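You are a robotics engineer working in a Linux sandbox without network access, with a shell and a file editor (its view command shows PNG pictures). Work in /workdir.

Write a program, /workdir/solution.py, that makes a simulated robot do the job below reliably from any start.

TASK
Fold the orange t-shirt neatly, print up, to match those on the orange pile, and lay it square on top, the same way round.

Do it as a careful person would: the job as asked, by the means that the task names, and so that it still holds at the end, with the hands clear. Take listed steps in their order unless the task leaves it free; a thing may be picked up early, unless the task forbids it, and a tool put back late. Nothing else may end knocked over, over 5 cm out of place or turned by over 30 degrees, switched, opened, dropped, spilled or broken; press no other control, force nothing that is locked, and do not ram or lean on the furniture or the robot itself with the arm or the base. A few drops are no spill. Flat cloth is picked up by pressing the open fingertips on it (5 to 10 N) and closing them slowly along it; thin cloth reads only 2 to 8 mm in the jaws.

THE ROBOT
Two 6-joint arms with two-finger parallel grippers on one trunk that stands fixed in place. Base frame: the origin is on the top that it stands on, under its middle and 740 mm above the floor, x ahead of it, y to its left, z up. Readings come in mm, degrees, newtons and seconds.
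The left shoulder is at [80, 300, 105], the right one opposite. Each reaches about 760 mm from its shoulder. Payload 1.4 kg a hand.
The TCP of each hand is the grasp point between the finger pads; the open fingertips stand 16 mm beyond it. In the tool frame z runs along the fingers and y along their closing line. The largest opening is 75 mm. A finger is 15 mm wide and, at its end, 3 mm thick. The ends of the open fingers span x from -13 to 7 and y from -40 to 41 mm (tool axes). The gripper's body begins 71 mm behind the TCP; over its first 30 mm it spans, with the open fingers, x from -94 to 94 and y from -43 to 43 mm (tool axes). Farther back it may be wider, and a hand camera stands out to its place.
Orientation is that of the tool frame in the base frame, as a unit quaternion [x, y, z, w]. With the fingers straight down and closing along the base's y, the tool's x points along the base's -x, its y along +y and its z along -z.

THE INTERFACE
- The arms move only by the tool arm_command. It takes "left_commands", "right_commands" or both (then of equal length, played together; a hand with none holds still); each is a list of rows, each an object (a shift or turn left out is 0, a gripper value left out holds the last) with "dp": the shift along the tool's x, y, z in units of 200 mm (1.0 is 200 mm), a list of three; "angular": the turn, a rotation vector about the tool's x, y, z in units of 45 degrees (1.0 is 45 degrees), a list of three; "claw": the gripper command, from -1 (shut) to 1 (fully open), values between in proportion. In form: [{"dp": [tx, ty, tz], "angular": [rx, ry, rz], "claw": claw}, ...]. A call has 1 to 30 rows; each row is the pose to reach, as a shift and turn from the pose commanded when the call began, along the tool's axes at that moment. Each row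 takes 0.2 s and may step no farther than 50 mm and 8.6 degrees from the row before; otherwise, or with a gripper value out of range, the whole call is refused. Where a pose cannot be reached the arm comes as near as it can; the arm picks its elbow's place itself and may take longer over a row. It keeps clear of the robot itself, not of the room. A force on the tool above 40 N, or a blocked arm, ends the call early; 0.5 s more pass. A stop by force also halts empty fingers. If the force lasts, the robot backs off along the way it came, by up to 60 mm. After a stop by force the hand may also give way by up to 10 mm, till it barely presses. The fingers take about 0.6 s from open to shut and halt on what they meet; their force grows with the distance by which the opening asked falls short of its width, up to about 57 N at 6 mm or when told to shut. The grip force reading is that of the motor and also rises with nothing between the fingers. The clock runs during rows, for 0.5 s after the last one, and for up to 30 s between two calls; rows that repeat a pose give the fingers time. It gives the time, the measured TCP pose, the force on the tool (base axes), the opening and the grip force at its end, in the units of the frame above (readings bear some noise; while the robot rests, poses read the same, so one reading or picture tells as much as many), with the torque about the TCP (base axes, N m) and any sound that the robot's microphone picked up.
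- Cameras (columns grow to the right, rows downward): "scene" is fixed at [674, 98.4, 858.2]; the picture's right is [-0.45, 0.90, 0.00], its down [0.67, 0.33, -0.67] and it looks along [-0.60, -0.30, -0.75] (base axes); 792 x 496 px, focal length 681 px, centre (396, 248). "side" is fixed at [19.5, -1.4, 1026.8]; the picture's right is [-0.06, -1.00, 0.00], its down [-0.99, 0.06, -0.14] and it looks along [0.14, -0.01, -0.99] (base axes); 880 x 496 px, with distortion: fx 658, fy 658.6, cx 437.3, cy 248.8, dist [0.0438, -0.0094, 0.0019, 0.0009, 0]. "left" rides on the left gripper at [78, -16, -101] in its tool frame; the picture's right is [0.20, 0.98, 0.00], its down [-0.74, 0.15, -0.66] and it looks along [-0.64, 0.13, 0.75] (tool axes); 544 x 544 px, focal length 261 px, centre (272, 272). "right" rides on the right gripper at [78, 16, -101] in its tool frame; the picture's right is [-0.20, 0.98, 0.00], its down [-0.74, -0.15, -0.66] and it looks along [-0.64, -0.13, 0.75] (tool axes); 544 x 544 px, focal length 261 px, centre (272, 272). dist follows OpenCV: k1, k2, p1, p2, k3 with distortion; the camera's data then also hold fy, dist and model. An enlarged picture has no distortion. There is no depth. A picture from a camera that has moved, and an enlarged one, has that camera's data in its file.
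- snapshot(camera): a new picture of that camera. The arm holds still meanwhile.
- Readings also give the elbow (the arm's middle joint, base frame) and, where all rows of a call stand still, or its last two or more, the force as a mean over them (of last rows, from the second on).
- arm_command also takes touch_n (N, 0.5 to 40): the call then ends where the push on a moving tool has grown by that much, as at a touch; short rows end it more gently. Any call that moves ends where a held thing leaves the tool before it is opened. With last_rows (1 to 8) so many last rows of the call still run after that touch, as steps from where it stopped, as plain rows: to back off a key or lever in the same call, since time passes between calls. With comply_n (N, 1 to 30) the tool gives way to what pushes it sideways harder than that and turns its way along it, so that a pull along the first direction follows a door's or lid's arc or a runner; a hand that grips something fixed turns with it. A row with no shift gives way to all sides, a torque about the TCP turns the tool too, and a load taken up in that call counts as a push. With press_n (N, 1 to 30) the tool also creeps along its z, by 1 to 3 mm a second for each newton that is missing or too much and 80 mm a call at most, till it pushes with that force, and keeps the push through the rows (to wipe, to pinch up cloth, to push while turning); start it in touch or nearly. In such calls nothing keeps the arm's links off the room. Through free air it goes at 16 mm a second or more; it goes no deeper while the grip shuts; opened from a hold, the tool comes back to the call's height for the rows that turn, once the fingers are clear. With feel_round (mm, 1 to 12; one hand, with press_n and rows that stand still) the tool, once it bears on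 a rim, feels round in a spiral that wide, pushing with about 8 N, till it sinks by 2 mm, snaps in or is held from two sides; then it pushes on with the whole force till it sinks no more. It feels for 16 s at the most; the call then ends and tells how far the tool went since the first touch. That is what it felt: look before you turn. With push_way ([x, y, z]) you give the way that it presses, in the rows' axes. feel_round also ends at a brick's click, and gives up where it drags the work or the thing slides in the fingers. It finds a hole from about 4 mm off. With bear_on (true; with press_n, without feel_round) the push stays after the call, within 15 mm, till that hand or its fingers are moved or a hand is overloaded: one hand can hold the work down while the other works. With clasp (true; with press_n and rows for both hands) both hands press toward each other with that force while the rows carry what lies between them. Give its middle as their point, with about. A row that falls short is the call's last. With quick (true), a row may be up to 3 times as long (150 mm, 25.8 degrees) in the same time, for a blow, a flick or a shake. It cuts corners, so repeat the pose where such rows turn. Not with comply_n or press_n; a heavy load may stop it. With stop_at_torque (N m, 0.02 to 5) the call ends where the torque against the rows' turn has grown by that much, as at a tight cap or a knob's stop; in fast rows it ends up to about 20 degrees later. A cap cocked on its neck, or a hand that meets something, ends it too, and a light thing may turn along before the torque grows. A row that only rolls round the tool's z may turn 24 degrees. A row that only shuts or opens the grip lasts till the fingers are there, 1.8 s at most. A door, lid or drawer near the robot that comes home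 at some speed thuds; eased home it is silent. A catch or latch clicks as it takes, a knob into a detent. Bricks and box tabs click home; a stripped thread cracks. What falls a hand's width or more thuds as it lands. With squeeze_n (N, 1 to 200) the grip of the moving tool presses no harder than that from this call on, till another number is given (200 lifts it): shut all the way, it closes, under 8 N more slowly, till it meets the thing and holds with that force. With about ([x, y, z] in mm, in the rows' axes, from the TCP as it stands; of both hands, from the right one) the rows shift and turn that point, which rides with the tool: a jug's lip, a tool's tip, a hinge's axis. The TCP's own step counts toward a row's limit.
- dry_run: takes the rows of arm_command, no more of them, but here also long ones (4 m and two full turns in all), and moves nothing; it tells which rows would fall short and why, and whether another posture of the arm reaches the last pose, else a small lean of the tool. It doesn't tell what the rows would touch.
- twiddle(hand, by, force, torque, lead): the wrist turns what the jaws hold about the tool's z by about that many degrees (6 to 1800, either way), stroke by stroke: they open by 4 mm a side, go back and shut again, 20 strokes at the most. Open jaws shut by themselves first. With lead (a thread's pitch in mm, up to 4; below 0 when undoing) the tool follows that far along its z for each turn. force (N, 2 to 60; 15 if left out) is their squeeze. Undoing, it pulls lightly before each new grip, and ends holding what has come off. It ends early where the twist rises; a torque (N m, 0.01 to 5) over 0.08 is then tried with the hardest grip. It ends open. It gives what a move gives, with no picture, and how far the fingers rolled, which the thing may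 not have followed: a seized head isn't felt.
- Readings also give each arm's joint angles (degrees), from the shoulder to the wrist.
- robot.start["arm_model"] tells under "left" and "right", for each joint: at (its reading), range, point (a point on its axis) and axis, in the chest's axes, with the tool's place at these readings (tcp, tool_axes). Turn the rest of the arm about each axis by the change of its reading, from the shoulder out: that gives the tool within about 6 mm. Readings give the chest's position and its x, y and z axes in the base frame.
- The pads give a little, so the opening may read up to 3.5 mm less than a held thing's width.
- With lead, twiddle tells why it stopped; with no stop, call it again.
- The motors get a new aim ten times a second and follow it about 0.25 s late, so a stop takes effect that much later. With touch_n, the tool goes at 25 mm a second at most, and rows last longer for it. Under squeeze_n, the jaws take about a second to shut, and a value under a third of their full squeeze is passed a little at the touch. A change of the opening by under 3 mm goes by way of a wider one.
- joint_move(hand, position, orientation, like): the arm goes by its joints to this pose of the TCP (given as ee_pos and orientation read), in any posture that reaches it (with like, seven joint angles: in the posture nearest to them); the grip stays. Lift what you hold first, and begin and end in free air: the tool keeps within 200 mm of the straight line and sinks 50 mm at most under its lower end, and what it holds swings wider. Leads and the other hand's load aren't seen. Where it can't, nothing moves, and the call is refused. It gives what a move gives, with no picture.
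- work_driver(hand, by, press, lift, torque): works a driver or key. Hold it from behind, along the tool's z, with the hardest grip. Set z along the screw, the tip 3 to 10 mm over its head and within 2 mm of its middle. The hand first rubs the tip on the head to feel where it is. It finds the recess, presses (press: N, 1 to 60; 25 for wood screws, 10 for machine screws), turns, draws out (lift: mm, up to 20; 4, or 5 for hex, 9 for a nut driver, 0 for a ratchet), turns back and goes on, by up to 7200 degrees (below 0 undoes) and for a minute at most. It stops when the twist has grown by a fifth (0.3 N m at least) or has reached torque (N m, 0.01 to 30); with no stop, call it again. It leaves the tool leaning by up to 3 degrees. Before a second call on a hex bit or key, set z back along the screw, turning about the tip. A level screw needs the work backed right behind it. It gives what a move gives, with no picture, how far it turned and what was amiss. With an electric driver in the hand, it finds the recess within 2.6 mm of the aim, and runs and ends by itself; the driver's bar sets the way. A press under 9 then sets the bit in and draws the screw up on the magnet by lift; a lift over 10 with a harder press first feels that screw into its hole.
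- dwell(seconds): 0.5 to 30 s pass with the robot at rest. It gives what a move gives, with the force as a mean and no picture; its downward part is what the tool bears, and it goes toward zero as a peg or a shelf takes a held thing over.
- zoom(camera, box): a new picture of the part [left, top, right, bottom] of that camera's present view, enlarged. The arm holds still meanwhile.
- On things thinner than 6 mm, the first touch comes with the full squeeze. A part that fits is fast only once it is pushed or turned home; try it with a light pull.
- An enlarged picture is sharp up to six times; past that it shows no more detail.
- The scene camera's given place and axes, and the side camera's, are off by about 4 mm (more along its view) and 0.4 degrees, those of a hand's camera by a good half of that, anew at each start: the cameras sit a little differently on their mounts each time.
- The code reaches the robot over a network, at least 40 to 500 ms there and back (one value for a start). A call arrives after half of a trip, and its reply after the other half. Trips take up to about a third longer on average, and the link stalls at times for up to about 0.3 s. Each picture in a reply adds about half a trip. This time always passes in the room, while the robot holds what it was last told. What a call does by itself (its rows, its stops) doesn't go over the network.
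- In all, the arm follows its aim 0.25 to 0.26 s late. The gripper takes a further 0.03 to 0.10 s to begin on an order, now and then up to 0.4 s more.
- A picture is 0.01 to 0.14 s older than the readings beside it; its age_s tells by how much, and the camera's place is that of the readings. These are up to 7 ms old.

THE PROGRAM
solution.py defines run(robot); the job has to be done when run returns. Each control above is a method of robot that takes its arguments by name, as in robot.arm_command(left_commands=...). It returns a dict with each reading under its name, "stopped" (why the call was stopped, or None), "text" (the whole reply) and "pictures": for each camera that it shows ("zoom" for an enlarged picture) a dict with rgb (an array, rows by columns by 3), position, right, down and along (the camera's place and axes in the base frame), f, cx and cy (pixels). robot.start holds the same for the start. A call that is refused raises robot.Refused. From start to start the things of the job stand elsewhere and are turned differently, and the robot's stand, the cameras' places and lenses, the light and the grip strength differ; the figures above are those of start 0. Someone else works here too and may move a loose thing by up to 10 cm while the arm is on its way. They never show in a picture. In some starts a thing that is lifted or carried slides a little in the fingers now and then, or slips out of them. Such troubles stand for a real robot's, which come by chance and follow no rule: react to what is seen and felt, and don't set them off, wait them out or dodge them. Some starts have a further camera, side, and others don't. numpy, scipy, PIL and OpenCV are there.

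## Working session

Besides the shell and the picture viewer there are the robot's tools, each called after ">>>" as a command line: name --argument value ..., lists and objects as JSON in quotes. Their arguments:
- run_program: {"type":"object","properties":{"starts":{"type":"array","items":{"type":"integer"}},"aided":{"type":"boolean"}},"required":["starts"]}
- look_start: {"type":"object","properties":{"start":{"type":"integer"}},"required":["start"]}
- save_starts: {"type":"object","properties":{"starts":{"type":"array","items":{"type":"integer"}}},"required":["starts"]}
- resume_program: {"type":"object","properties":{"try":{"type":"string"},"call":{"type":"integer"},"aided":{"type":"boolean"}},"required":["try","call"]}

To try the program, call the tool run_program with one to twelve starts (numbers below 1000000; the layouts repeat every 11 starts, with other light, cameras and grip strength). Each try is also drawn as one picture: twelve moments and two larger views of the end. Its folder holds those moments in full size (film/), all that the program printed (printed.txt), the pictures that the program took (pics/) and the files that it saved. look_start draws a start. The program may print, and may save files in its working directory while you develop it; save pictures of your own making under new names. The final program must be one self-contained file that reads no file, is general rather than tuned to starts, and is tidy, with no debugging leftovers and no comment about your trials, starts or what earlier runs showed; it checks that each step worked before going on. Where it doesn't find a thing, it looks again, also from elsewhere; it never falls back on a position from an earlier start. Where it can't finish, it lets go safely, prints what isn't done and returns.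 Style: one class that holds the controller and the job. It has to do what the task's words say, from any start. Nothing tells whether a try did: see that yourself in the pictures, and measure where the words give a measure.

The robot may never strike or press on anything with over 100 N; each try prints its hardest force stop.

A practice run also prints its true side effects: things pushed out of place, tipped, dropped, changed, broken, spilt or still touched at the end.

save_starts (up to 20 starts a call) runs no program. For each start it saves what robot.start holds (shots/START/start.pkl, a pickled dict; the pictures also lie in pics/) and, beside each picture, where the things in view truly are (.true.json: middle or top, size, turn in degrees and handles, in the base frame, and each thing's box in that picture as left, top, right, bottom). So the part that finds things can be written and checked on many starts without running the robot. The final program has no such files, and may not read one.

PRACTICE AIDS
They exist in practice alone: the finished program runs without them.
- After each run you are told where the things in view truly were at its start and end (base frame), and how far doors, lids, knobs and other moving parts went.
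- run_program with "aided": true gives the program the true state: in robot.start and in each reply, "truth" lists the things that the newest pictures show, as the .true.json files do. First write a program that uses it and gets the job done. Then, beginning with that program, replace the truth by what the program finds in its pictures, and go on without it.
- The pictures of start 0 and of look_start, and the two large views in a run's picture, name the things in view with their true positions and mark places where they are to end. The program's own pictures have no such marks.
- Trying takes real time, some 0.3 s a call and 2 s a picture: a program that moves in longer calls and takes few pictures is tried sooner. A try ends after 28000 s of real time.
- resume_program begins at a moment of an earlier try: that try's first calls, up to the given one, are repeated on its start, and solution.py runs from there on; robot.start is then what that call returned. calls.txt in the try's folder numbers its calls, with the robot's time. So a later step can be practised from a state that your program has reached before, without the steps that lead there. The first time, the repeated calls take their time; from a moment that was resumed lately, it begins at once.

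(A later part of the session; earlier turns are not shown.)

```bash
cd /workdir; wc -l src/*.py; cat src/a_head.py src/b_motion.py
```

```text
  145 src/a_head.py
  321 src/b_motion.py
  352 src/c_vision.py
  627 src/d_job.py
  116 src/z_dev.py
   97 src/z_exp.py
   15 src/z_push.py
 1673 total
"""Fold the orange t-shirt like those on its pile and lay it square on top.

Lengths are in mm and angles in degrees, in the robot's base frame.
"""
from contextlib import suppress
from itertools import product

import cv2
import numpy as np
from scipy import ndimage, optimize
from scipy.spatial.distance import cdist
from scipy.spatial.transform import Rotation, Slerp

HANDS = ('left', 'right')
SIDE = {'left': 1, 'right': -1}
OTHER = {'left': 'right', 'right': 'left'}
BASE = {hand: np.array([60., 300 * SIDE[hand], 105]) for hand in HANDS}
UP = np.array([0., 0, 1])
UPPER_ARM, FOREARM, WRIST, ELBOW_BEND = 264.1, 252.2, 74.2, 13.75
JOINT_LOW = np.array([-145, -84, 44, -85, -85, -115])
JOINT_HIGH = np.array([145, 114, 171, 85, 85, 115])
POSTS = [((10, 0, 30), (-240, 0, 930), 18), ((60, 300, 0), (60, 300, 105), 36), ((60, -300, 0), (60, -300, 105), 36)]
JAW = 45
NEIGHBOUR = 368, 275  # Away from the pile, the next work place begins so far aside and has things so high.

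# The top view: a map of the table with x upward and y to the left.
CELL = 2.
MAP_X, MAP_Y = np.meshgrid(np.arange(680, -200, -CELL), np.arange(860, -860, -CELL), indexing='ij')

# Half the shirt's pattern, as (across from its middle, down from the top of the collar).
COLLAR, SHOULDER, SLEEVE_TIP, CUFF, ARMPIT, HEM = map(np.array, (
    (52., 0), (148., 45), (260., 135), (199., 218), (166., 196), (166., 474)))
PATTERN = np.array([(0, 13), (30, 10), COLLAR, (60, 12), SHOULDER, (206, 85),
                    SLEEVE_TIP, CUFF, ARMPIT, HEM, (0, HEM[1])])
FOLDED_WIDTH, FOLDED_LENGTH = 215., 244.
MIDDLE, SIDE_FOLD = 232., 97.  # Where it is folded: down from the collar, and across from its middle.
GATHERED = 17.  # The cloth that a pinch takes up from each side.
TWO_LAYERS, FOUR_LAYERS = 2.65, 3.9  # The least that the jaws read on them.

# The fingertips' ways in laying the shirt down, as (distance from where they end, height).
HEM_UP = [(385, 130), (305, 205), (210, 247), (160, 215), (103, 158), (47, 92), (0, 36)]
HALVING = [(240, 300), (240, 238), (175, 210), (110, 160), (50, 92), (0, 34)]
ASIDE = [(150, 385), (165, 350), (205, 305), (215, 262), (150, 200), (85, 135), (30, 72), (0, 24)]
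STACKING = [(10, 385), (12, 345), (84, 300), (143, 252), (173, 200), (118, 152), (55, 108), (12, 52), (0, 24)]
LETTING_GO = [(-20, 24), (-45, 42)]  # The inner finger tips the pinched ridge over outwards.

ENOUGH = 12, 15, 19, np.inf  # The misfit on the pile that will do, lay by lay.

FLASK_DOWN, TEXT_DOWN = 163., 201.  # The print on the pattern: the blue in its flask, and its line of text.
FLASK = np.array([-73., 5])  # The blue of the print on a shirt of the pile, as (towards the collar, left).
PILE_TOP, EDGE_HEIGHT, PACKET_TOP = 41., 52., 68.  # Heights of the pile, and of the rim and top of a shirt on it.


def wrap(angle, period=360):
    return (angle + period / 2) % period - period / 2


def unit(vector):
    return vector / max(np.linalg.norm(vector), 1e-9)


def heading(vector):
    return np.degrees(np.arctan2(vector[..., 1], vector[..., 0]))


def towards(angle):
    return np.stack([np.cos(np.radians(angle)), np.sin(np.radians(angle))], -1)


def resample(line, step):
    """Points at even steps along a polyline."""
    along = np.r_[0, np.cumsum(np.linalg.norm(np.diff(line, axis=0), axis=1))]
    at = np.arange(0, along[-1], step)
    return np.stack([np.interp(at, along, line[:, k]) for k in range(line.shape[1])], 1)


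def tool_axes(yaw, lean):
    """Tool frames: fingers down, back of the hand to `yaw`, then tipped towards the vector `lean`."""
    yaw, lean = np.radians(yaw), np.radians(lean)
    tip = Rotation.from_rotvec(np.c_[lean[:, 1], -lean[:, 0], 0 * yaw])
    return (tip * Rotation.from_rotvec(yaw[:, None] * UP)).as_matrix() @ np.diag([-1., 1, -1])


def solve_arm(hand, at, axes):
    """For tool poses: whether the joints allow each, and balls (x, y, z, radius) that cover the arm."""
    def dot(a, b):
        return (a * b).sum(-1)

    def on_tool(*point):
        return at + axes @ np.array(point, float)

    wrist = on_tool(-44, 0, -166)
    swing = heading(wrist - BASE[hand])
    out = np.c_[towards(swing), 0 * swing]
    across = np.cross(UP, out)
    fingers = axes[:, :, 2]
    pitch = np.arctan2(dot(fingers, out), -fingers[:, 2])
    front = out * np.cos(pitch)[:, None] + UP * np.sin(pitch)[:, None]
    knuckle = wrist + WRIST * np.cross(front, across)
    shoulder = BASE[hand] + 20 * out
    far, high = dot(knuckle - shoulder, out), (knuckle - shoulder)[:, 2]
    cosine = (far ** 2 + high ** 2 - UPPER_ARM ** 2 - FOREARM ** 2) / (2 * UPPER_ARM * FOREARM)
    bend = np.arccos(np.clip(cosine, -1, 1))
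    lift = np.arctan2(far, high) - np.arctan2(FOREARM * np.sin(bend), UPPER_ARM + FOREARM * np.cos(bend))
    roll = np.arctan2(dot(np.cross(-front, axes[:, :, 0]), fingers), dot(-front, axes[:, :, 0]))
    joints = np.c_[swing, np.degrees(lift), np.degrees(bend) + ELBOW_BEND,
                   wrap(180 - np.degrees(pitch + lift + bend) - ELBOW_BEND),
                   np.degrees(np.arcsin(np.clip(dot(fingers, across), -1, 1))), np.degrees(roll)]
    allowed = ((joints > JOINT_LOW) & (joints < JOINT_HIGH)).all(1)
    elbow = shoulder + UPPER_ARM * (out * np.sin(lift)[:, None] + UP * np.cos(lift)[:, None])
    parts = [(shoulder, elbow, 5, 42), (elbow, knuckle, 6, 42), (wrist, wrist + 75 * front, 2, 35),
             (wrist, on_tool(-44, 0, -105), 2, 36),
             (on_tool(-75, -28, -80), on_tool(-75, 28, -80), 2, 22),
             (on_tool(-10, -28, -65), on_tool(-10, 28, -65), 2, 22),
             (on_tool(25, 0, -110), on_tool(80, -16 * SIDE[hand], -101), 2, 20),
             (on_tool(-12, 0, -25), on_tool(-3, 0, 5), 2, 18)]
    balls = [np.c_[a + (b - a) * k, np.full(len(at), radius)]
             for a, b, count, radius in parts for k in np.linspace(0, 1, count)]
    return allowed, np.stack(balls, 1)


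def arm_gaps(left, right):
    """The gap between the arms for each pairing of their postures, given as balls."""
    gaps = cdist(left[..., :3].reshape(-1, 3), right[..., :3].reshape(-1, 3))
    gaps -= left[..., 3].reshape(-1, 1)
    gaps -= right[..., 3].ravel()
    return gaps.reshape(left.shape[:2] + right.shape[:2]).min((1, 3))


class ShirtFolder:
    """The arms' controller, the cameras' reading and the job."""

    def __init__(self, robot):
        self.robot = robot
        self.state = robot.start
        self.cameras = [name for name in ('side', 'scene') if name in robot.start['pictures']]
        self.sent, self.aim = {}, {hand: np.full(7, 75.) for hand in HANDS}
        self.adopt_readings()
        self.wall = self.edge = self.limit = np.inf
        self.hem_side = self.pile_side = -1
        self.rest_joints = {hand: robot.start[hand + '_joint angles'] for hand in HANDS}
        self.home = self.pile = None
        self.lower = {True: 0., False: 0.}  # What a fold has fallen short by, for a shirt that lay print up or not.
        self.top, self.offset, self.unsure = PILE_TOP, np.zeros(3), False  # The pile's height; its top print's pose on it.

    # ------------------------------------------------------------------ moving

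    def pose(self, hand):
        return (np.array(self.state[hand + '_ee_pos'], float),
                Rotation.from_quat(self.state[hand + '_orientation']).as_matrix())

    def free(self, hand, at, axes, slack=0):
        """Which tool poses are in reach and clear of the wall, the table, the next work place, the pole and the arm."""
        allowed, balls = solve_arm(hand, at, axes)
        x, y, z, radius = np.moveaxis(balls, -1, 0)
        foot = np.sqrt((x - BASE[hand][0]) ** 2 + (y - BASE[hand][1]) ** 2 + np.maximum(z - 150, 0) ** 2) - radius
        camera = np.linalg.norm(balls[:, :5, :3] - balls[:, -3:-2, :3], axis=2) - radius[:, :5] - radius[:, -3:-2]
        astray = (radius - self.pile_side * y > NEIGHBOUR[0] + slack) & (z - radius < NEIGHBOUR[1] - slack) & (np.abs(x - 150) + radius > 110)
        return (allowed & ~astray[:, 5:].any(1) & ((x + radius).max(1) < self.wall - 14) & ((np.hypot(x, y) - radius).min(1) > 32)
                & (foot[:, -8:].min(1) > 64) & (camera.min(1) > 20)
                & ((z - radius)[:, :-2].min(1) > np.minimum(at[:, 2] - 10, 12)))

    def postures(self, hand, aims):
        """Tool frames for aims (x, y, z, yaw, lean x, lean y), each tipped no more than it must be."""
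        tips = np.r_[np.arange(0, 130, 1.5), np.arange(-1.5, -40, -1.5)]
        every = np.repeat(aims, len(tips), 0)
        lean = every[:, 4:6] + np.tile(tips, len(aims))[:, None] * towards(heading(every[:, :3] - BASE[hand]))
        axes = tool_axes(every[:, 3], lean)
        good = self.free(hand, every[:, :3], axes, slack=16).reshape(len(aims), -1)
        if not good.any(1).all():
            raise RuntimeError(f'the {hand} hand cannot reach {np.round(aims[np.argmin(good.any(1))])}')
        least = np.argmin(np.where(good, np.abs(tips), np.inf), 1)
        return axes.reshape(len(aims), -1, 3, 3)[np.arange(len(aims)), least]

    def plan(self, legs, step=48, turn=8.3, floor=-np.inf):
        """Poses, row by row, for straight legs. A leg gives each hand its new at, yaw, lean or jaw.

        Under `floor` a hand only presses, and keeps the posture that it has there.
        """
        hands = [hand for hand in HANDS if any(hand in leg for leg in legs)]
        aim = {hand: self.aim[hand] for hand in hands}
        path = {hand: [(*self.sent[hand], 0)] for hand in hands}
        knots = np.linspace(0, 1, 13)
        for leg in legs:
            lines, cost = {}, np.zeros(len(knots) - 1)
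            for hand in hands:
                goal, end = leg.get(hand, {}), aim[hand].copy()
                end[:3] = goal.get('at', end[:3] + goal.get('by', 0))
                end[3] = goal.get('yaw', end[3])
                end[4:6] = goal.get('lean', end[4:6])
                end[6] = goal.get('jaw', end[6])
                aims = aim[hand] + knots[:, None] * (end - aim[hand])
                cost = np.maximum(cost, np.linalg.norm(aims[1, :3] - aims[0, :3]) / leg.get('step', step))
                aims[:, 2] = np.maximum(aims[:, 2], floor)
                frames = Rotation.from_matrix([path[hand][-1][1], *self.postures(hand, aims[1:])])
                cost = np.maximum(cost, np.degrees((frames[:-1].inv() * frames[1:]).magnitude()) / turn)
                lines[hand] = aim[hand], end, Slerp(knots, frames)
                aim[hand] = end
            spent = np.r_[0, np.cumsum(cost + 1e-6)]
            count = max(int(np.ceil(spent[-1] - 1e-3)), leg.get('rows', 1))
            for share in np.interp(np.arange(1, count + 1) / count * spent[-1], spent, knots):
                for hand, (begin, end, frames) in lines.items():
                    now = begin + share * (end - begin)
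                    path[hand].append((now[:3], frames(share).as_matrix(), now[6] if leg.get('slowly') else end[6]))
        return {hand: rows[1:] for hand, rows in path.items()}, aim

    def commands(self, path):
        """Poses as rows relative to the poses last commanded."""
        rows = {}
        for hand, poses in path.items():
            at, axes = self.sent[hand]
            rows[hand + '_commands'] = [
                {'dp': (axes.T @ (to - at) / 200).tolist(),
                 'angular': (np.degrees(Rotation.from_matrix(axes.T @ frame).as_rotvec()) / 45).tolist(),
                 'claw': float(jaw / 37.5 - 1)} for to, frame, jaw in poses]
        return rows

    def move(self, *legs, quick=False, floor=-np.inf):
        """Play the legs; raises RuntimeError where the arms did not get to the end."""
        path, aim = self.plan(legs, 140, 25) if quick else self.plan(legs, floor=floor)
        for first in range(0, len(next(iter(path.values()))), 30):
            part = {hand: poses[first:first + 30] for hand, poses in path.items()}
            self.state = self.robot.arm_command(**self.commands(part), **({'quick': True} if quick else {}))
            self.sent.update({hand: poses[-1][:2] for hand, poses in part.items()})
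            lag = max(np.linalg.norm(self.lag(hand)) for hand in part)
            if self.state['stopped'] or 'out of reach' in self.state['text'] or lag > 60:
                self.adopt_readings(part)
                raise RuntimeError(f"a move ended early ({self.state['stopped'] or 'it fell short'})")
        self.aim.update(aim)

    def lag(self, hand):
        """How far the soft arm has stayed behind its command."""
        return self.sent[hand][0] - self.pose(hand)[0]

    def adopt_readings(self, hands=HANDS):
        """Take the measured poses for the commanded ones, as after a stop."""
        for hand in hands:
            at, axes = self.sent[hand] = self.pose(hand)
            lean = np.degrees(np.arccos(np.clip(-axes[2, 2], -1, 1))) * unit(axes[:2, 2])
            back = tool_axes(np.zeros(1), lean[None])[0].T @ axes[:, 0]
            outward = self.outward(hand, at)
            yaw = outward + wrap(-heading(back) - outward)
            self.aim[hand] = np.r_[at, yaw, lean, self.aim[hand][6]]

    def passable(self, *legs):
        """Whether the arms could play these legs without meeting each other."""
        try:
            path, _ = self.plan(legs)
        except RuntimeError:
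            return False
        rows = len(next(iter(path.values())))
        some = np.unique(np.linspace(0, rows - 1, 30).round().astype(int))
        path = {hand: [poses[k] for k in some] for hand, poses in path.items()}
        poses = ([self.sent[hand]] + path.get(hand, [self.sent[hand]] * len(some)) for hand in HANDS)
        gaps = np.diag(arm_gaps(*(solve_arm(hand, *(np.array([pose[k] for pose in rows]) for k in (0, 1)))[1]
                                  for hand, rows in zip(HANDS, poses))))
        return (gaps.min() > min(gaps[0], gaps[-1], 50) - 18
                and 'short' not in self.robot.dry_run(**self.commands(path))['text'])

    @staticmethod
    def outward(hand, at):
        return heading(np.asarray(at[:2]) - BASE[hand][:2])

    @staticmethod
    def ahead(at):
        """The place, or one before it from where a hand gets round its own foot."""
        return np.maximum(at, [240, -np.inf, 0])

    def resting(self, hand):
        """A place from where the arm hides little of the table."""
        at = [320, 345 * SIDE[hand], 360]
        return {'at': at, 'yaw': self.outward(hand, at), 'lean': 0, 'jaw': JAW}

    def swing(self, hand, goal):
        """Take one hand round its own foot to a goal, at the greater of the two heights."""
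        here, there = self.aim[hand], np.r_[goal['at'], goal['yaw'], np.zeros(2) + goal['lean']]
        half = (here[:6] + there) / 2
        out = half[:2] - BASE[hand][:2]
        via = np.r_[BASE[hand][:2] + max(np.linalg.norm(out), 270) * unit(out), max(here[2], there[2])]
        self.move({hand: {'at': via, 'yaw': self.rolled(hand, via, half[3]), 'lean': half[4:]}}, {hand: goal})

    def travel(self, *legs):
        """Play the legs with the hands together or in turn, whichever keeps them apart; false where neither does."""
        in_turn = [[{hand: leg[hand]} for leg in legs] for hand in legs[0]]
        orders = (in_turn, in_turn[::-1])
        for way in (legs, *(sum(order, []) for order in orders), *(sum(zip(*order), ()) for order in orders)):
            if self.passable(*way):
                self.move(*way)
                return True
        return False

    def release(self, hands=HANDS, rest=True):
        """Open the fingers, draw them up out of the cloth and go to rest."""
        self.move({**{hand: {'by': UP, 'jaw': JAW} for hand in hands}, 'rows': 3}, {hand: {'by': 55 * UP} for hand in hands})
        legs = [{hand: {'at': self.ahead(self.aim[hand][:3] + 50 * UP)} for hand in hands}]
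        if rest:
            ways = {hand: [max(self.aim[hand][0], 270), max(SIDE[hand] * self.aim[hand][1], 130) * SIDE[hand], 280]
                    for hand in hands}
            legs += [{hand: {'at': at, 'yaw': self.rolled(hand, at, self.aim[hand][3], 90), 'lean': 0} for hand, at in ways.items()},
                     {hand: self.resting(hand) for hand in hands}]
        if not self.travel(*legs) or rest and max(np.linalg.norm(self.lag(hand)) for hand in hands) > 15:
            self.recover()

    def recover(self):
        """Set down what is held, open both hands and bring them to rest by their joints."""
        def attempt(*legs):
            with suppress(RuntimeError, self.robot.Refused):
                self.move(*legs)

        holding = [hand for hand in HANDS if self.holds(hand) and self.aim[hand][2] > 150]
        if holding:
            attempt(*({hand: {'at': [320, 120 * SIDE[hand], z], 'yaw': -35 * SIDE[hand], 'lean': 0} for hand in holding}
                      for z in (max(self.aim[hand][2] for hand in holding), 130)))
        waiting = sorted(HANDS, key=lambda hand: -SIDE[hand] * self.aim[hand][1])
        for back in (0, 50, 100):
            for hand in waiting:
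                self.aim[hand][6] = JAW
                self.state = self.robot.arm_command(**self.commands({hand: [(*self.sent[hand], JAW)] * 3}))
                aside = back * np.r_[unit(np.array(self.resting(hand)['at'][:2]) - self.aim[hand][:2]), 0]
                attempt({hand: {'by': aside + max(200 - self.aim[hand][2], 0) * UP}})
            waiting = [hand for hand in waiting if not self.swing_home(hand)]
        if waiting:
            raise RuntimeError('an arm is stuck')

    def swing_home(self, hand):
        """Bring a hand to rest by its joints; false where it did not get there."""
        rest = self.resting(hand)
        aim = np.r_[rest['at'], rest['yaw'], 0, 0, JAW]
        axes = self.postures(hand, aim[None])[0]
        try:
            self.state = self.robot.joint_move(hand=hand, position=rest['at'], like=self.rest_joints[hand],
                                               orientation=Rotation.from_matrix(axes).as_quat().tolist())
        except self.robot.Refused:
            return False
        self.aim[hand], self.sent[hand] = aim, (aim[:3], axes)
        if np.linalg.norm(self.lag(hand)) > 30:
            self.adopt_readings([hand])
            return False
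        return True

    # ---------------------------------------------------------------- pinching

    def pinch_poses(self, hand, spot, inward, height=0, play=25, jaw=JAW, backs=(180, 0)):
        """Ways to set both fingertips at `spot`, closing across the direction `inward`, as (cost, goal)."""
        back, skew, tip = (grid.ravel() for grid in np.meshgrid(
            backs, play * np.arange(-2.4, 2.5, .4), np.arange(-25, 41, 5.), indexing='ij'))
        outward = self.outward(hand, spot)
        yaw = outward + wrap(inward + back + skew - outward)
        lean = tip[:, None] * towards(yaw)
        axes = tool_axes(yaw, lean)
        at = np.r_[spot, height] - 16 * axes[:, :, 2] * [1, 1, 0]
        good = self.free(hand, at + 5 * UP, axes) & self.free(hand, at + 85 * UP, axes) & (np.abs(yaw - outward) < 110)
        cost = (skew / play) ** 2 + (tip / 25) ** 2 + ((yaw - outward) / 110) ** 2
        return [(cost[k], {'at': at[k] + 70 * UP, 'yaw': yaw[k], 'lean': lean[k], 'jaw': jaw}) for k in np.flatnonzero(good)]

    def best_pair(self, ways, drops=(0,)):
        """From the hands' (cost, goal) lists, the cheapest goals that keep the arms apart: (cost, goals)."""
        ways = {hand: sorted(options, key=lambda way: way[0])[:150] for hand, options in ways.items()}
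        if not all(ways.values()):
            return np.inf, None

        def balls(hand, drop):
            if hand not in ways:
                return solve_arm(hand, *(part[None] for part in self.sent[hand]))[1]
            at, yaw, lean = (np.array([goal[key] for _, goal in ways[hand]]) for key in ('at', 'yaw', 'lean'))
            return solve_arm(hand, at - drop * UP, tool_axes(yaw, lean))[1]

        gaps = np.min([arm_gaps(balls('left', drop), balls('right', drop)) for drop in drops], 0)
        costs = np.add.outer(*([cost for cost, _ in ways.get(hand, [(0, None)])] for hand in HANDS))
        costs = costs + np.exp((48 - gaps) / 12)
        best = np.unravel_index(np.argmin(costs), costs.shape)
        return costs[best], {hand: ways[hand][k][1] for hand, k in zip(HANDS, best) if hand in ways}

    def keep_apart(self, stops):
        """Legs through stops of {hand: (place of the pinch, yaw)}, with the hands turned and tipped to stay apart."""
        change = np.array(list(product((-10, 0, 10), *[(-21, -12, -5, 0, 5, 12, 21)] * 2)))
        last, legs = {hand: np.r_[0, self.aim[hand][4:6]] for hand in HANDS}, []
        for stop in stops:
            ways = {}
            for hand, (tip, yaw) in stop.items():
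                new = last[hand] + change
                axes = tool_axes(yaw + new[:, 0], new[:, 1:])
                at = tip - 12 * axes[:, :, 2]
                cost = (change ** 2).sum(1) / 900 + (new ** 2) @ [1 / 400, 1 / 3600, 1 / 3600]
                ways[hand] = [(cost[k], {'at': at[k], 'yaw': yaw + new[k, 0], 'lean': new[k, 1:]})
                              for k in np.flatnonzero(self.free(hand, at, axes))]
            goals = self.best_pair(ways)[1]
            if not goals:
                raise RuntimeError('the arms cannot pass each other')
            last = {hand: np.r_[goal['yaw'] - stop[hand][1], goal['lean']] for hand, goal in goals.items()}
            legs.append(goals)
        return legs

    def hover(self, goals):
        """Bring open hands to their goals from above, or from farther apart; false where there is no way."""
        middle = np.mean([goal['at'] for goal in goals.values()], 0)
        ways = [{hand: self.ahead(goal['at'] + 40 * UP) for hand, goal in goals.items()}]
        ways += [{hand: goal['at'] + up * UP + apart * unit(goal['at'] - middle) for hand, goal in goals.items()}
                 for up, apart in ((40, 0), (30, 25), (80, 25), (80, 60))]
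        return any(self.travel({hand: {**goal, 'at': way[hand]} for hand, goal in goals.items()}, goals) for way in ways)

    def pinch(self, goals, height=0, lift=45):
        """From their goals, press the open fingertips on the cloth, close them slowly along it and lift a little."""
        depths = {hand: min((np.sum((goal['at'] - BASE[hand])[:2] ** 2) + 230 ** 2) / 1e4, 38) for hand, goal in goals.items()}

        def above(rise, pressing, **more):
            return {hand: {'at': np.r_[goal['at'][:2], height + 20 + rise - pressing * depths[hand]], **more}
                    for hand, goal in goals.items()}

        closing = above(1.6, 1), {**above(.6, 1, jaw=0), 'rows': 5, 'slowly': True}
        lifting = {**above(0, 1, jaw=0), 'rows': 3}, above(5, 0), {**above(lift, 0), 'step': 30}
        legs = above(22, 0), {**above(2, 1), 'step': 12}, *closing, *lifting
        for tries_left in (2, 1, 0):
            try:
                return self.move(*legs, floor=height + 16)
            except RuntimeError:
                if not tries_left or not self.state['stopped']:
                    raise
                legs = lifting if 'held thing' in self.state['stopped'] else ({**above(2, 1), 'step': 4}, *closing, *lifting)

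    def holds(self, hand):
        return self.aim[hand][6] < 10 and self.state[hand + '_grip_width'] > .8

    def pinch_any(self, *choices, height=0, lift=45, least=None, view=None, **options):
        """Pinch by the best of some choices of {hand: (spot, inward)}; gives {hand: (its error of aim, jaw)}, or None.

        With a view of the shirt, each hand corrects its aim by its own camera.
        A hand whose jaws read under its `least` has missed the lower layers and pinches again, wider;
        one that has missed a tip pinches farther in.
        """
        def best_goals(grips):
            return self.best_pair({hand: self.pinch_poses(hand, *grip, height, **options) for hand, grip in grips.items()},
                                  (-15, 65))

        found = [(*best_goals(grips), grips) for grips in choices]
        found.sort(key=lambda way: way[0] - sum(SIDE[hand] * spot[1] for hand, (spot, _) in way[2].items()) / 100)
        for cost, goals, grips in found:
            if cost < 30 and self.hover(goals):
                errors = dict.fromkeys(goals, np.zeros(2))
                if view:
                    seen = {hand: self.aim_error(hand, view, spot) for hand, (spot, _) in grips.items()}
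                    cost, better = best_goals({hand: (spot - seen[hand], inward) for hand, (spot, inward) in grips.items()})
                    if cost < 30 and self.travel(better):
                        goals, errors = better, seen
                self.pinch(goals, height, lift)
                for _ in range(3 if least else 2):
                    thin = {hand: goal for hand, goal in goals.items()
                            if not self.holds(hand) or least and self.state[hand + '_grip_width'] < least[hand]}
                    for hand, goal in thin.items():
                        goal['jaw'] += 8
                        goal['at'] = goal['at'] + np.r_[(0 if least else 10) * towards(grips[hand][1]), 0]
                    if thin:
                        self.move({hand: {'by': (10 - lift) * UP} for hand in thin},
                                  {**{hand: {'jaw': goal['jaw']} for hand, goal in thin.items()}, 'rows': 3}, thin)
                        self.pinch(thin, height, lift)
                if all(map(self.holds, goals)):
                    return {hand: (errors[hand], goal['jaw']) for hand, goal in goals.items()}
                self.release(list(goals))
                break
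        return None

    def rolled(self, hand, at, yaw, most=103):
        """The yaw nearest to the one asked that the wrist allows here."""
        outward = self.outward(hand, at)
        return np.clip(yaw, outward - most, outward + most)
```

```bash
cd /workdir; cat src/c_vision.py | head -c 29000
```

```text
    # ----------------------------------------------------------------- looking

    @staticmethod
    def project(picture, points):
        """Column, row and depth of base-frame points in a picture."""
        ray = points - np.asarray(picture['position'])
        depth = ray @ np.asarray(picture['along'])
        x, y = (ray @ np.asarray(picture[axis]) / np.maximum(depth, 1) for axis in ('right', 'down'))
        if picture.get('dist') is not None:
            k1, k2, p1, p2, k3 = picture['dist']
            r = np.minimum(x * x + y * y, 3)
            gain = 1 + k1 * r + k2 * r ** 2 + k3 * r ** 3
            x, y = (x * gain + 2 * p1 * x * y + p2 * (r + 2 * x * x),
                    y * gain + p1 * (r + 2 * y * y) + 2 * p2 * x * y)
        return picture['cx'] + picture['f'] * x, picture['cy'] + picture.get('fy', picture['f']) * y, depth

    @staticmethod
    def orange(rgb):
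        shade = np.log(cv2.GaussianBlur(rgb.astype('f4'), (0, 0), .7) + 4)
        return (shade[..., 0] - shade[..., 1] > .33) & (shade[..., 1] - shade[..., 2] > .3)

    def hidden(self, picture, **poses):
        """What the robot hides in a picture, with its hands where they are or at other poses."""
        arms = [solve_arm(hand, *(part[None] for part in poses.get(hand, self.pose(hand))))[1][0] for hand in HANDS]
        balls = np.vstack(arms + [np.c_[np.linspace(foot, top, 40), np.full(40, radius)] for foot, top, radius in POSTS])
        hidden = np.zeros(picture['rgb'].shape[:2], 'u1')
        for column, row, depth, radius in zip(*self.project(picture, balls[:, :3]), balls[:, 3]):
            if depth > 60 and max(abs(column), abs(row)) < 5000:
                cv2.circle(hidden, (int(column), int(row)), int((radius + 14) * picture['f'] / depth), 1, -1)
        return hidden > 0

    def top_view(self, picture, height):
        """A picture laid on the map at a height: what is orange, what is in sight, and its colours."""
        rgb = np.ascontiguousarray(picture['rgb'])
        cloth = self.orange(rgb)
        column, row, depth = self.project(picture, np.dstack([MAP_X, MAP_Y, np.full_like(MAP_X, height)]))

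        def onto_map(image):
            return cv2.remap(image, column.astype('f4') - .5, row.astype('f4') - .5, cv2.INTER_LINEAR)

        seen = (onto_map((~self.hidden(picture) | ndimage.binary_fill_holes(cloth)).astype('f4')) > .9) & (depth > 0)
        return (onto_map(cloth.astype('f4')) > .5) & seen, seen, onto_map(rgb)

    def snapshot(self, camera):
        return self.robot.snapshot(camera=camera)['pictures'][camera]

    def out_of_the_way(self, pictures, points):
        """{hand: goal} for the resting arm that bares most of some points to the cameras; empty where none does."""
        best = 40, {}
        for hand, swing in product(HANDS, (-55, -25, 55, 90)):
            if np.allclose(self.aim[hand][:3], self.resting(hand)['at']):
                yaw = SIDE[hand] * swing
                at = np.r_[BASE[hand][:2] + 250 * towards(yaw), 330]
                pose = {hand: (at, self.postures(hand, np.r_[at, yaw, 0, 0][None])[0])}
                bared = sum(ndimage.map_coordinates(~self.hidden(picture, **pose), self.project(picture, points)[1::-1], order=0)
                            for picture in pictures)
                if np.count_nonzero(bared) > best[0]:
                    best = np.count_nonzero(bared), {hand: {'at': at, 'yaw': yaw, 'lean': 0}}
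        return best[1]

    def sight(self, height):
        """The fixed cameras' top views of the table, merged; an arm that hides some of the shirt is drawn aside."""
        table = (np.abs(MAP_Y) < 380) & (self.beyond(self.pile, np.dstack([MAP_X, MAP_Y])) > 22)
        cloth, seen = np.zeros((2,) + MAP_X.shape, bool)
        rgb, aside = np.zeros(MAP_X.shape + (3,), 'u1'), {}
        for _ in range(3):
            for hand, goal in aside.items():
                self.swing(hand, goal)
            pictures = [self.snapshot(camera) for camera in self.cameras]
            for orange, visible, colours in (self.top_view(picture, height) for picture in pictures):
                new = visible & ~seen
                cloth[new], rgb[new] = (orange & table)[new], colours[new]
                seen |= visible
            for hand in aside:
                self.swing(hand, self.resting(hand))
            unseen = table & ~seen & (ndimage.binary_dilation(cloth, iterations=4) if cloth.any() else MAP_X > 0)
            aside = self.out_of_the_way(pictures, np.c_[MAP_X[unseen], MAP_Y[unseen], np.full(unseen.sum(), height)])
            if not aside:
                break
        return cloth, seen, rgb

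    def look(self, height=5):
        """The shirt as the fixed cameras see it: its mask, outline, print, and where the table is in sight."""
        cloth, seen, rgb = self.sight(height)
        labels, count = ndimage.label(ndimage.binary_fill_holes(ndimage.binary_closing(cloth, iterations=2)))
        if not count:
            raise RuntimeError('the shirt is not in sight')
        mask = labels == 1 + np.argmax(np.bincount(labels.ravel())[1:])
        border = max(cv2.findContours(mask.astype('u1'), cv2.RETR_EXTERNAL, cv2.CHAIN_APPROX_NONE)[0], key=len)[:, 0]
        border = np.c_[MAP_X[border[:, 1], 0], MAP_Y[0, border[:, 0]]]
        outline = resample(ndimage.gaussian_filter1d(border, 1.2, axis=0, mode='wrap'), 4)
        printed = ndimage.binary_erosion(mask, iterations=4) & ~cloth & seen & (rgb[..., 2] > 1.8 * np.median(rgb[cloth][:, 2]))
        return {'mask': mask, 'seen': seen, 'rgb': rgb, 'outline': outline, 'print': printed,
                'points': np.c_[MAP_X[mask], MAP_Y[mask]], 'height': height,
                'outside': CELL * (ndimage.distance_transform_edt(~mask) - ndimage.distance_transform_edt(mask))}

    def rim(self, picture, height, spot, radius):
        """Points near a spot where a picture shows the cloth's edge against the table."""
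        cloth, _, rgb = self.top_view(picture, height)
        near = cloth & (np.hypot(MAP_X - spot[0], MAP_Y - spot[1]) < radius)
        if near.any():
            table = ndimage.binary_opening(~cloth & (rgb.min(2) > .45 * np.median(rgb[near][:, 0])), iterations=3)
            table = ndimage.binary_dilation(table, iterations=8, mask=~cloth)  # Across the edge's shadow.
            near &= ndimage.binary_dilation(table, iterations=2)
        return np.c_[MAP_X[near], MAP_Y[near]]

    def register(self, rim, view, bulge=0):
        """The small shift that lays points of the cloth's edge on its outline in a view."""
        rim = rim[np.abs(self.sample(view['outside'], rim)) < 32]
        if len(rim) < 25:
            return np.zeros(2)
        return optimize.least_squares(
            lambda shift: np.r_[self.sample(view['outside'], rim + shift) - bulge + CELL, shift, shift],
            [1., 1], loss='soft_l1', f_scale=4, diff_step=.05).x

    def aim_error(self, hand, view, spot):
        """How far a hand lies from where it reads, by where its camera sees the shirt's outline near a spot."""
        picture = self.snapshot(hand)
        ray = picture['position'] - np.r_[spot, view['height']]
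        bulge = view['height'] * (np.linalg.norm(ray) / ray[2] - 1)  # A round edge seen aslant seems wider.
        shift = self.register(self.rim(picture, view['height'], spot, 90), view, bulge)
        return .8 * shift  # The fingertips lie nearer to the wrist than the table does.

    def survey_table(self):
        """Find how far the table goes, and whether a wall or a drop ends it."""
        found = []
        for camera in self.cameras:
            orange, seen, rgb = self.top_view(self.snapshot(camera), 0)
            shade = np.ma.array(np.log(rgb.mean(2) + 4), mask=orange | ~seen | (np.abs(MAP_Y) > 300))
            change = np.abs(shade[:-4] - shade[2:-2]) + np.abs(shade[4:] - shade[2:-2])
            strength = np.ma.median(change, 1).filled(0) * (change.count(1) > 40) * (MAP_X[2:-2, 0] > 380)
            row = np.argmax(strength) + 2
            if strength.max() > .09 and row > 6:
                beyond, before = np.ma.median(shade[max(row - 20, 0):row - 3]), np.ma.median(shade[row + 30:row + 50])
                found.append((MAP_X[row, 0], bool(beyond - before < -.5)))
        self.edge, drop = found[0] if found else (540., False)
        self.wall = np.inf if drop else self.edge
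        self.limit = self.edge - (12 if drop else 56)

    @staticmethod
    def sample(image, points, order=1):
        """Values of a map at table points."""
        cells = [(MAP_X[0, 0] - points[..., 0]) / CELL, (MAP_Y[0, 0] - points[..., 1]) / CELL]
        return ndimage.map_coordinates(image.astype('f4'), cells, order=order, mode='nearest')

    @staticmethod
    def match(outline, shape, usable):
        """Where a piece of the pattern fits the outline best: the error, and a function that places its points."""
        chain = resample(shape, 4)
        centre = chain.mean(0)
        best = (np.inf,)
        for direction in (1, -1):
            index = (np.arange(len(outline))[:, None] + direction * np.arange(len(chain))) % len(outline)
            pieces = outline[index] @ [1, 1j]
            middle = pieces.mean(1, keepdims=True)
            flip = np.array([1, 1j * direction])
            model = (chain - centre) @ flip
            turn = np.exp(1j * np.angle((pieces - middle) @ model.conj()))[:, None]
            error = np.sqrt(np.mean(np.abs(pieces - middle - turn * model) ** 2, 1))
            error += 1e3 * (1 - usable[index].mean(1))
            k = np.argmin(error)
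            if error[k] < best[0]:
                best = error[k], middle[k, 0], turn[k, 0], flip
        error, middle, turn, flip = best

        def place(point):
            z = middle + turn * ((point - centre) @ flip)
            return np.array([z.real, z.imag])

        return error, place

    @staticmethod
    def bends(outline, span=6):
        """How sharply the outline turns at each point; corners are positive, notches negative."""
        ahead, behind = np.roll(outline, -span, 0) - outline, outline - np.roll(outline, span, 0)
        return wrap(heading(ahead) - heading(behind))

    def corner_near(self, view, spot, within=30):
        """The sharpest corner of the outline near a spot, or the spot itself."""
        outline = view['outline']
        distance = np.linalg.norm(outline - spot, axis=1)
        score = np.where(distance < within, self.bends(outline) - distance / 2, -np.inf)
        return outline[np.argmax(score)] if score.max() > 25 else spot

    def grip_at(self, view, tip, depth=18):
        """A grip on a tip of the cloth: (spot, direction into the cloth), kept on the table and off the wall."""
        points = view['points']
        distance = np.linalg.norm(points - tip, axis=1)
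        inward = unit(points[distance < distance.min() + 45].mean(0) - tip)
        spot = tip + depth * inward
        spot[0] = min(spot[0], self.limit)
        return spot, heading(inward)

    def find_sleeve(self, view):
        """A sleeve that lies free on the far side: its tip and where that puts the other shoulder, or None."""
        outline, best = view['outline'], (7.5, None)
        for opening, underarm, splay in product((1, .8, .62), (1, .4), (60, 90, 120)):
            cuff = SLEEVE_TIP + opening * (CUFF - SLEEVE_TIP)
            armpit = cuff + underarm * (ARMPIT - CUFF)
            shape = np.array([(SHOULDER + PATTERN[5]) / 2, PATTERN[5], SLEEVE_TIP, cuff, armpit,
                              armpit + 55 * towards(splay)])
            error, place = self.match(outline, shape, outline[:, 0] > 190)
            error += (1 - opening) * 2 + (1 - underarm) * 2 + abs(splay - 90) / 50
            if error < best[0]:
                best = error, (self.corner_near(view, place(SLEEVE_TIP)), place(SHOULDER * [-1, 1]))
        return best[1]

    def find_corner(self, view, ends):
        """A free corner from which a straight edge, as long as a hem, runs to one of the held ends: (corner, hand)."""
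        outline, found = view['outline'], []
        bends = self.bends(outline, 8)
        peaks = (bends > 55) & (bends == ndimage.maximum_filter1d(bends, 15, mode='wrap'))
        for k, (hand, end), way in product(np.flatnonzero(peaks), ends.items(), (1, -1)):
            corner = self.corner_near(view, outline[k], 15)
            edge = outline[(k + way * np.arange(4, 42)) % len(outline)] - corner
            along = unit(end - corner)
            stray = np.abs(edge @ [-along[1], along[0]]).mean()
            length = np.linalg.norm(end - corner)
            if corner[0] > end[0] + 90 and 170 < length < 350 and edge[-1] @ along > 130 and stray < 22:
                found.append((stray - length / 10, corner, hand))
        return min(found, key=lambda one: one[0])[1:] if found else None

    def find_hem(self, view):
        """Both hem corners, where the hem lies free at its full length."""
        best = (np.inf,)
        for half in (HEM[0], HEM[0] - 12):
            shape = np.array([[half, 360], [half, HEM[1]], [-half, HEM[1]], [-half, 360]])
            error, place = self.match(view['outline'], shape, view['outline'][:, 0] > 190)
            if error < best[0]:
                best = error, place(shape[1]), place(shape[2])
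        return [self.corner_near(view, corner) for corner in best[1:]] if best[0] < 13 else None

    @staticmethod
    def blue(rgb):
        red, green, blue = np.moveaxis(rgb.astype(float), -1, 0)
        return (blue > 1.15 * red) & (blue > 1.08 * green)

    def find_flask(self, view):
        """The middle of the blue in the print, or None where the print does not show."""
        found = view['print'] & self.blue(view['rgb'])
        return np.array([MAP_X[found].mean(), MAP_Y[found].mean()]) if found.sum() > 100 else None

    def read_lie(self, view, down):
        """The lie of a shirt with its hem roughly towards `down`, by its flask and the line of text under that."""
        flask = self.find_flask(view)
        if flask is None:
            raise RuntimeError('the print does not show')
        turns = down + np.arange(-25, 25, .25)
        below = (np.c_[MAP_X[view['print']], MAP_Y[view['print']]] - flask) @ towards(turns).T
        down = turns[np.argmax(np.exp(-((FLASK_DOWN + below - TEXT_DOWN) / 7) ** 2).sum(0))]
        return np.r_[flask - FLASK_DOWN * towards(down), down]

    def read_print(self, picture, near, top):
        """The printed flask nearest to a place: the middle of its blue, the heading of its neck, and the cloth around.

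        The heading is None where the neck is hidden, and all is None where no print shows.
        """
        cloth, _, rgb = self.top_view(picture, top)
        labels, _ = ndimage.label(self.blue(rgb))
        found = []
        for label in 1 + np.flatnonzero(np.bincount(labels.ravel())[1:] > 300 / CELL ** 2):
            flask = np.array([MAP_X[labels == label].mean(), MAP_Y[labels == label].mean()])
            distance = np.hypot(MAP_X - flask[0], MAP_Y - flask[1])
            if cloth[distance < 65].mean() > .3 and np.linalg.norm(flask - near) < 260:
                found.append((flask, distance))
        if not found:
            return None, None, None
        flask, distance = min(found, key=lambda one: np.linalg.norm(one[0] - near))
        around = cloth & (distance < 80)

        def part_at(mask, where):
            labels, _ = ndimage.label(mask)
            return labels == 1 + np.argmax(np.bincount(labels[where], minlength=2)[1:])

        ink = part_at(~cloth & (distance < 75) & (rgb[..., 2] > 1.8 * np.median(rgb[around][:, 2])), distance < 12)
        neck = ink & (distance > 50)
        neck = np.c_[MAP_X[neck], MAP_Y[neck]] - flask
        collar = None
        if len(neck) > 40:
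            alike = np.abs(wrap(heading(neck)[:, None] - heading(neck))) < 20
            collar = heading(neck[alike[np.argmax(alike.sum(1))]].mean(0))
        redness = np.log(rgb[..., 0] + 4.) - np.log(rgb[..., 1] + 4.)
        cloth &= redness > .68 * np.median(redness[around])
        cloth = part_at(ndimage.binary_opening(ndimage.binary_fill_holes(
            ndimage.binary_closing(cloth, iterations=3)), iterations=2), around)
        return flask, collar, np.c_[MAP_X[cloth], MAP_Y[cloth]]

    def place_print(self, picture, half, pose):
        """How the halved shirt's print lies off a pose on the pile, as (along, across, turn), and the share that shows."""
        cloth, _, rgb = self.top_view(picture, PACKET_TOP)
        inside = self.beyond(pose, np.dstack([MAP_X, MAP_Y])) < -3
        if (cloth & inside).sum() < 2000:
            return np.zeros(3), 0.
        bright = ~cloth & (rgb[..., 2] > .55 * np.median(rgb[cloth & inside][:, 0]))
        ink = ndimage.binary_closing(bright & ~ndimage.binary_propagation(bright & ~inside, mask=bright), iterations=3)
        model = ndimage.binary_closing(half['view']['print'], iterations=3)

        def patch(image, pose, size):
            return self.sample(image, self.on_packet(pose, np.mgrid[-size:size + 1:CELL, -size:size + 1:CELL][..., None]))

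        shown = patch(np.where(ink, 1, -.5 * cloth), pose, 170)
        turns = np.arange(-15, 15.1, .5)
        scores = np.array([cv2.matchTemplate(shown, patch(model, half['pose'] - [0, 0, turn], 124), cv2.TM_CCORR) for turn in turns])
        errors = np.stack(np.meshgrid(turns, *[np.arange(-46, 47, CELL)] * 2, indexing='ij'), -1)[..., [1, 2, 0]]
        scores = scores / model.sum() - errors ** 2 @ [2e-5, 2e-5, 2e-4]
        return errors.reshape(-1, 3)[np.argmax(scores)], scores.max()

    def on_table(self, lie, points):
        """Pattern points on the table, for a shirt with its collar at lie[:2] and its hem towards lie[2]."""
        points = np.asarray(points, float)
        return lie[:2] + points[..., :1] * towards(lie[2] - 90) + points[..., 1:] * towards(lie[2])

    def in_pattern(self, lie, points):
        """Table points as (across, down) of a shirt that lies so."""
        return (points - lie[:2]) @ (self.on_table(lie, np.eye(2)) - lie[:2]).T

    def find_fold(self, view, lie):
        """The fold of a halved shirt, in the pattern: its slope, how far down it lies, and how wavy it is."""
        across, along = self.in_pattern(lie, view['points']).T
        sides = np.percentile(across[along > np.percentile(along, 99) - 50], [1, 99])
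        slices = np.linspace(*np.clip(sides + [35, -35], -120, 120), 18)
        ends = np.array([along[np.abs(across - middle) < 3].max(initial=0) for middle in slices])
        slope, bottom = np.polyfit(slices, ends, 1)
        return slope, bottom, np.std(ends - slope * slices)

    def fit_pattern(self, view, down):
        """Fit the pattern to a shirt with its hem roughly towards `down`.

        Gives the lie, how much the shirt is shorter than the pattern, and the misfit of the body and of the sleeves.
        """
        rim = resample(np.vstack([PATTERN[::-1] * [-1, 1], PATTERN[1:]]), 6)
        distance = view['outside']
        clear = ndimage.binary_erosion(view['seen'], iterations=4) & (MAP_X < self.edge - 8)
        sleeve = (np.abs(rim[:, 0]) > 150) & (rim[:, 1] < 235)
        lie = np.array([0., 0, down])
        across, along = self.in_pattern(lie, view['points']).T
        side = np.percentile(across[along > along.max() - 180], 98)
        fit = np.r_[self.on_table(lie, [side - HEM[0], along.max() - HEM[1] + 10]), down, 10]

        def laid(fit):
            return self.on_table(fit, rim - np.outer(rim[:, 1] > 260, [0, fit[3]]))

        for scale in (30, 12, 5):
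            used = self.sample(clear, laid(fit), 0) > 0
            if used.sum() < 60:
                return fit[:3], 0, np.inf, np.inf
            fit = optimize.least_squares(
                lambda fit: np.r_[self.sample(distance, laid(fit)[used]) * np.where(sleeve[used], .4, 1), fit[3] / 8],
                fit, loss='cauchy', f_scale=scale, x_scale=[1, 1, .2, 1]).x
        error = np.abs(self.sample(distance, laid(fit)))
        return fit[:3], fit[3], np.percentile(error[used & ~sleeve], 95), np.percentile(np.r_[0, error[used & sleeve]], 90)
```

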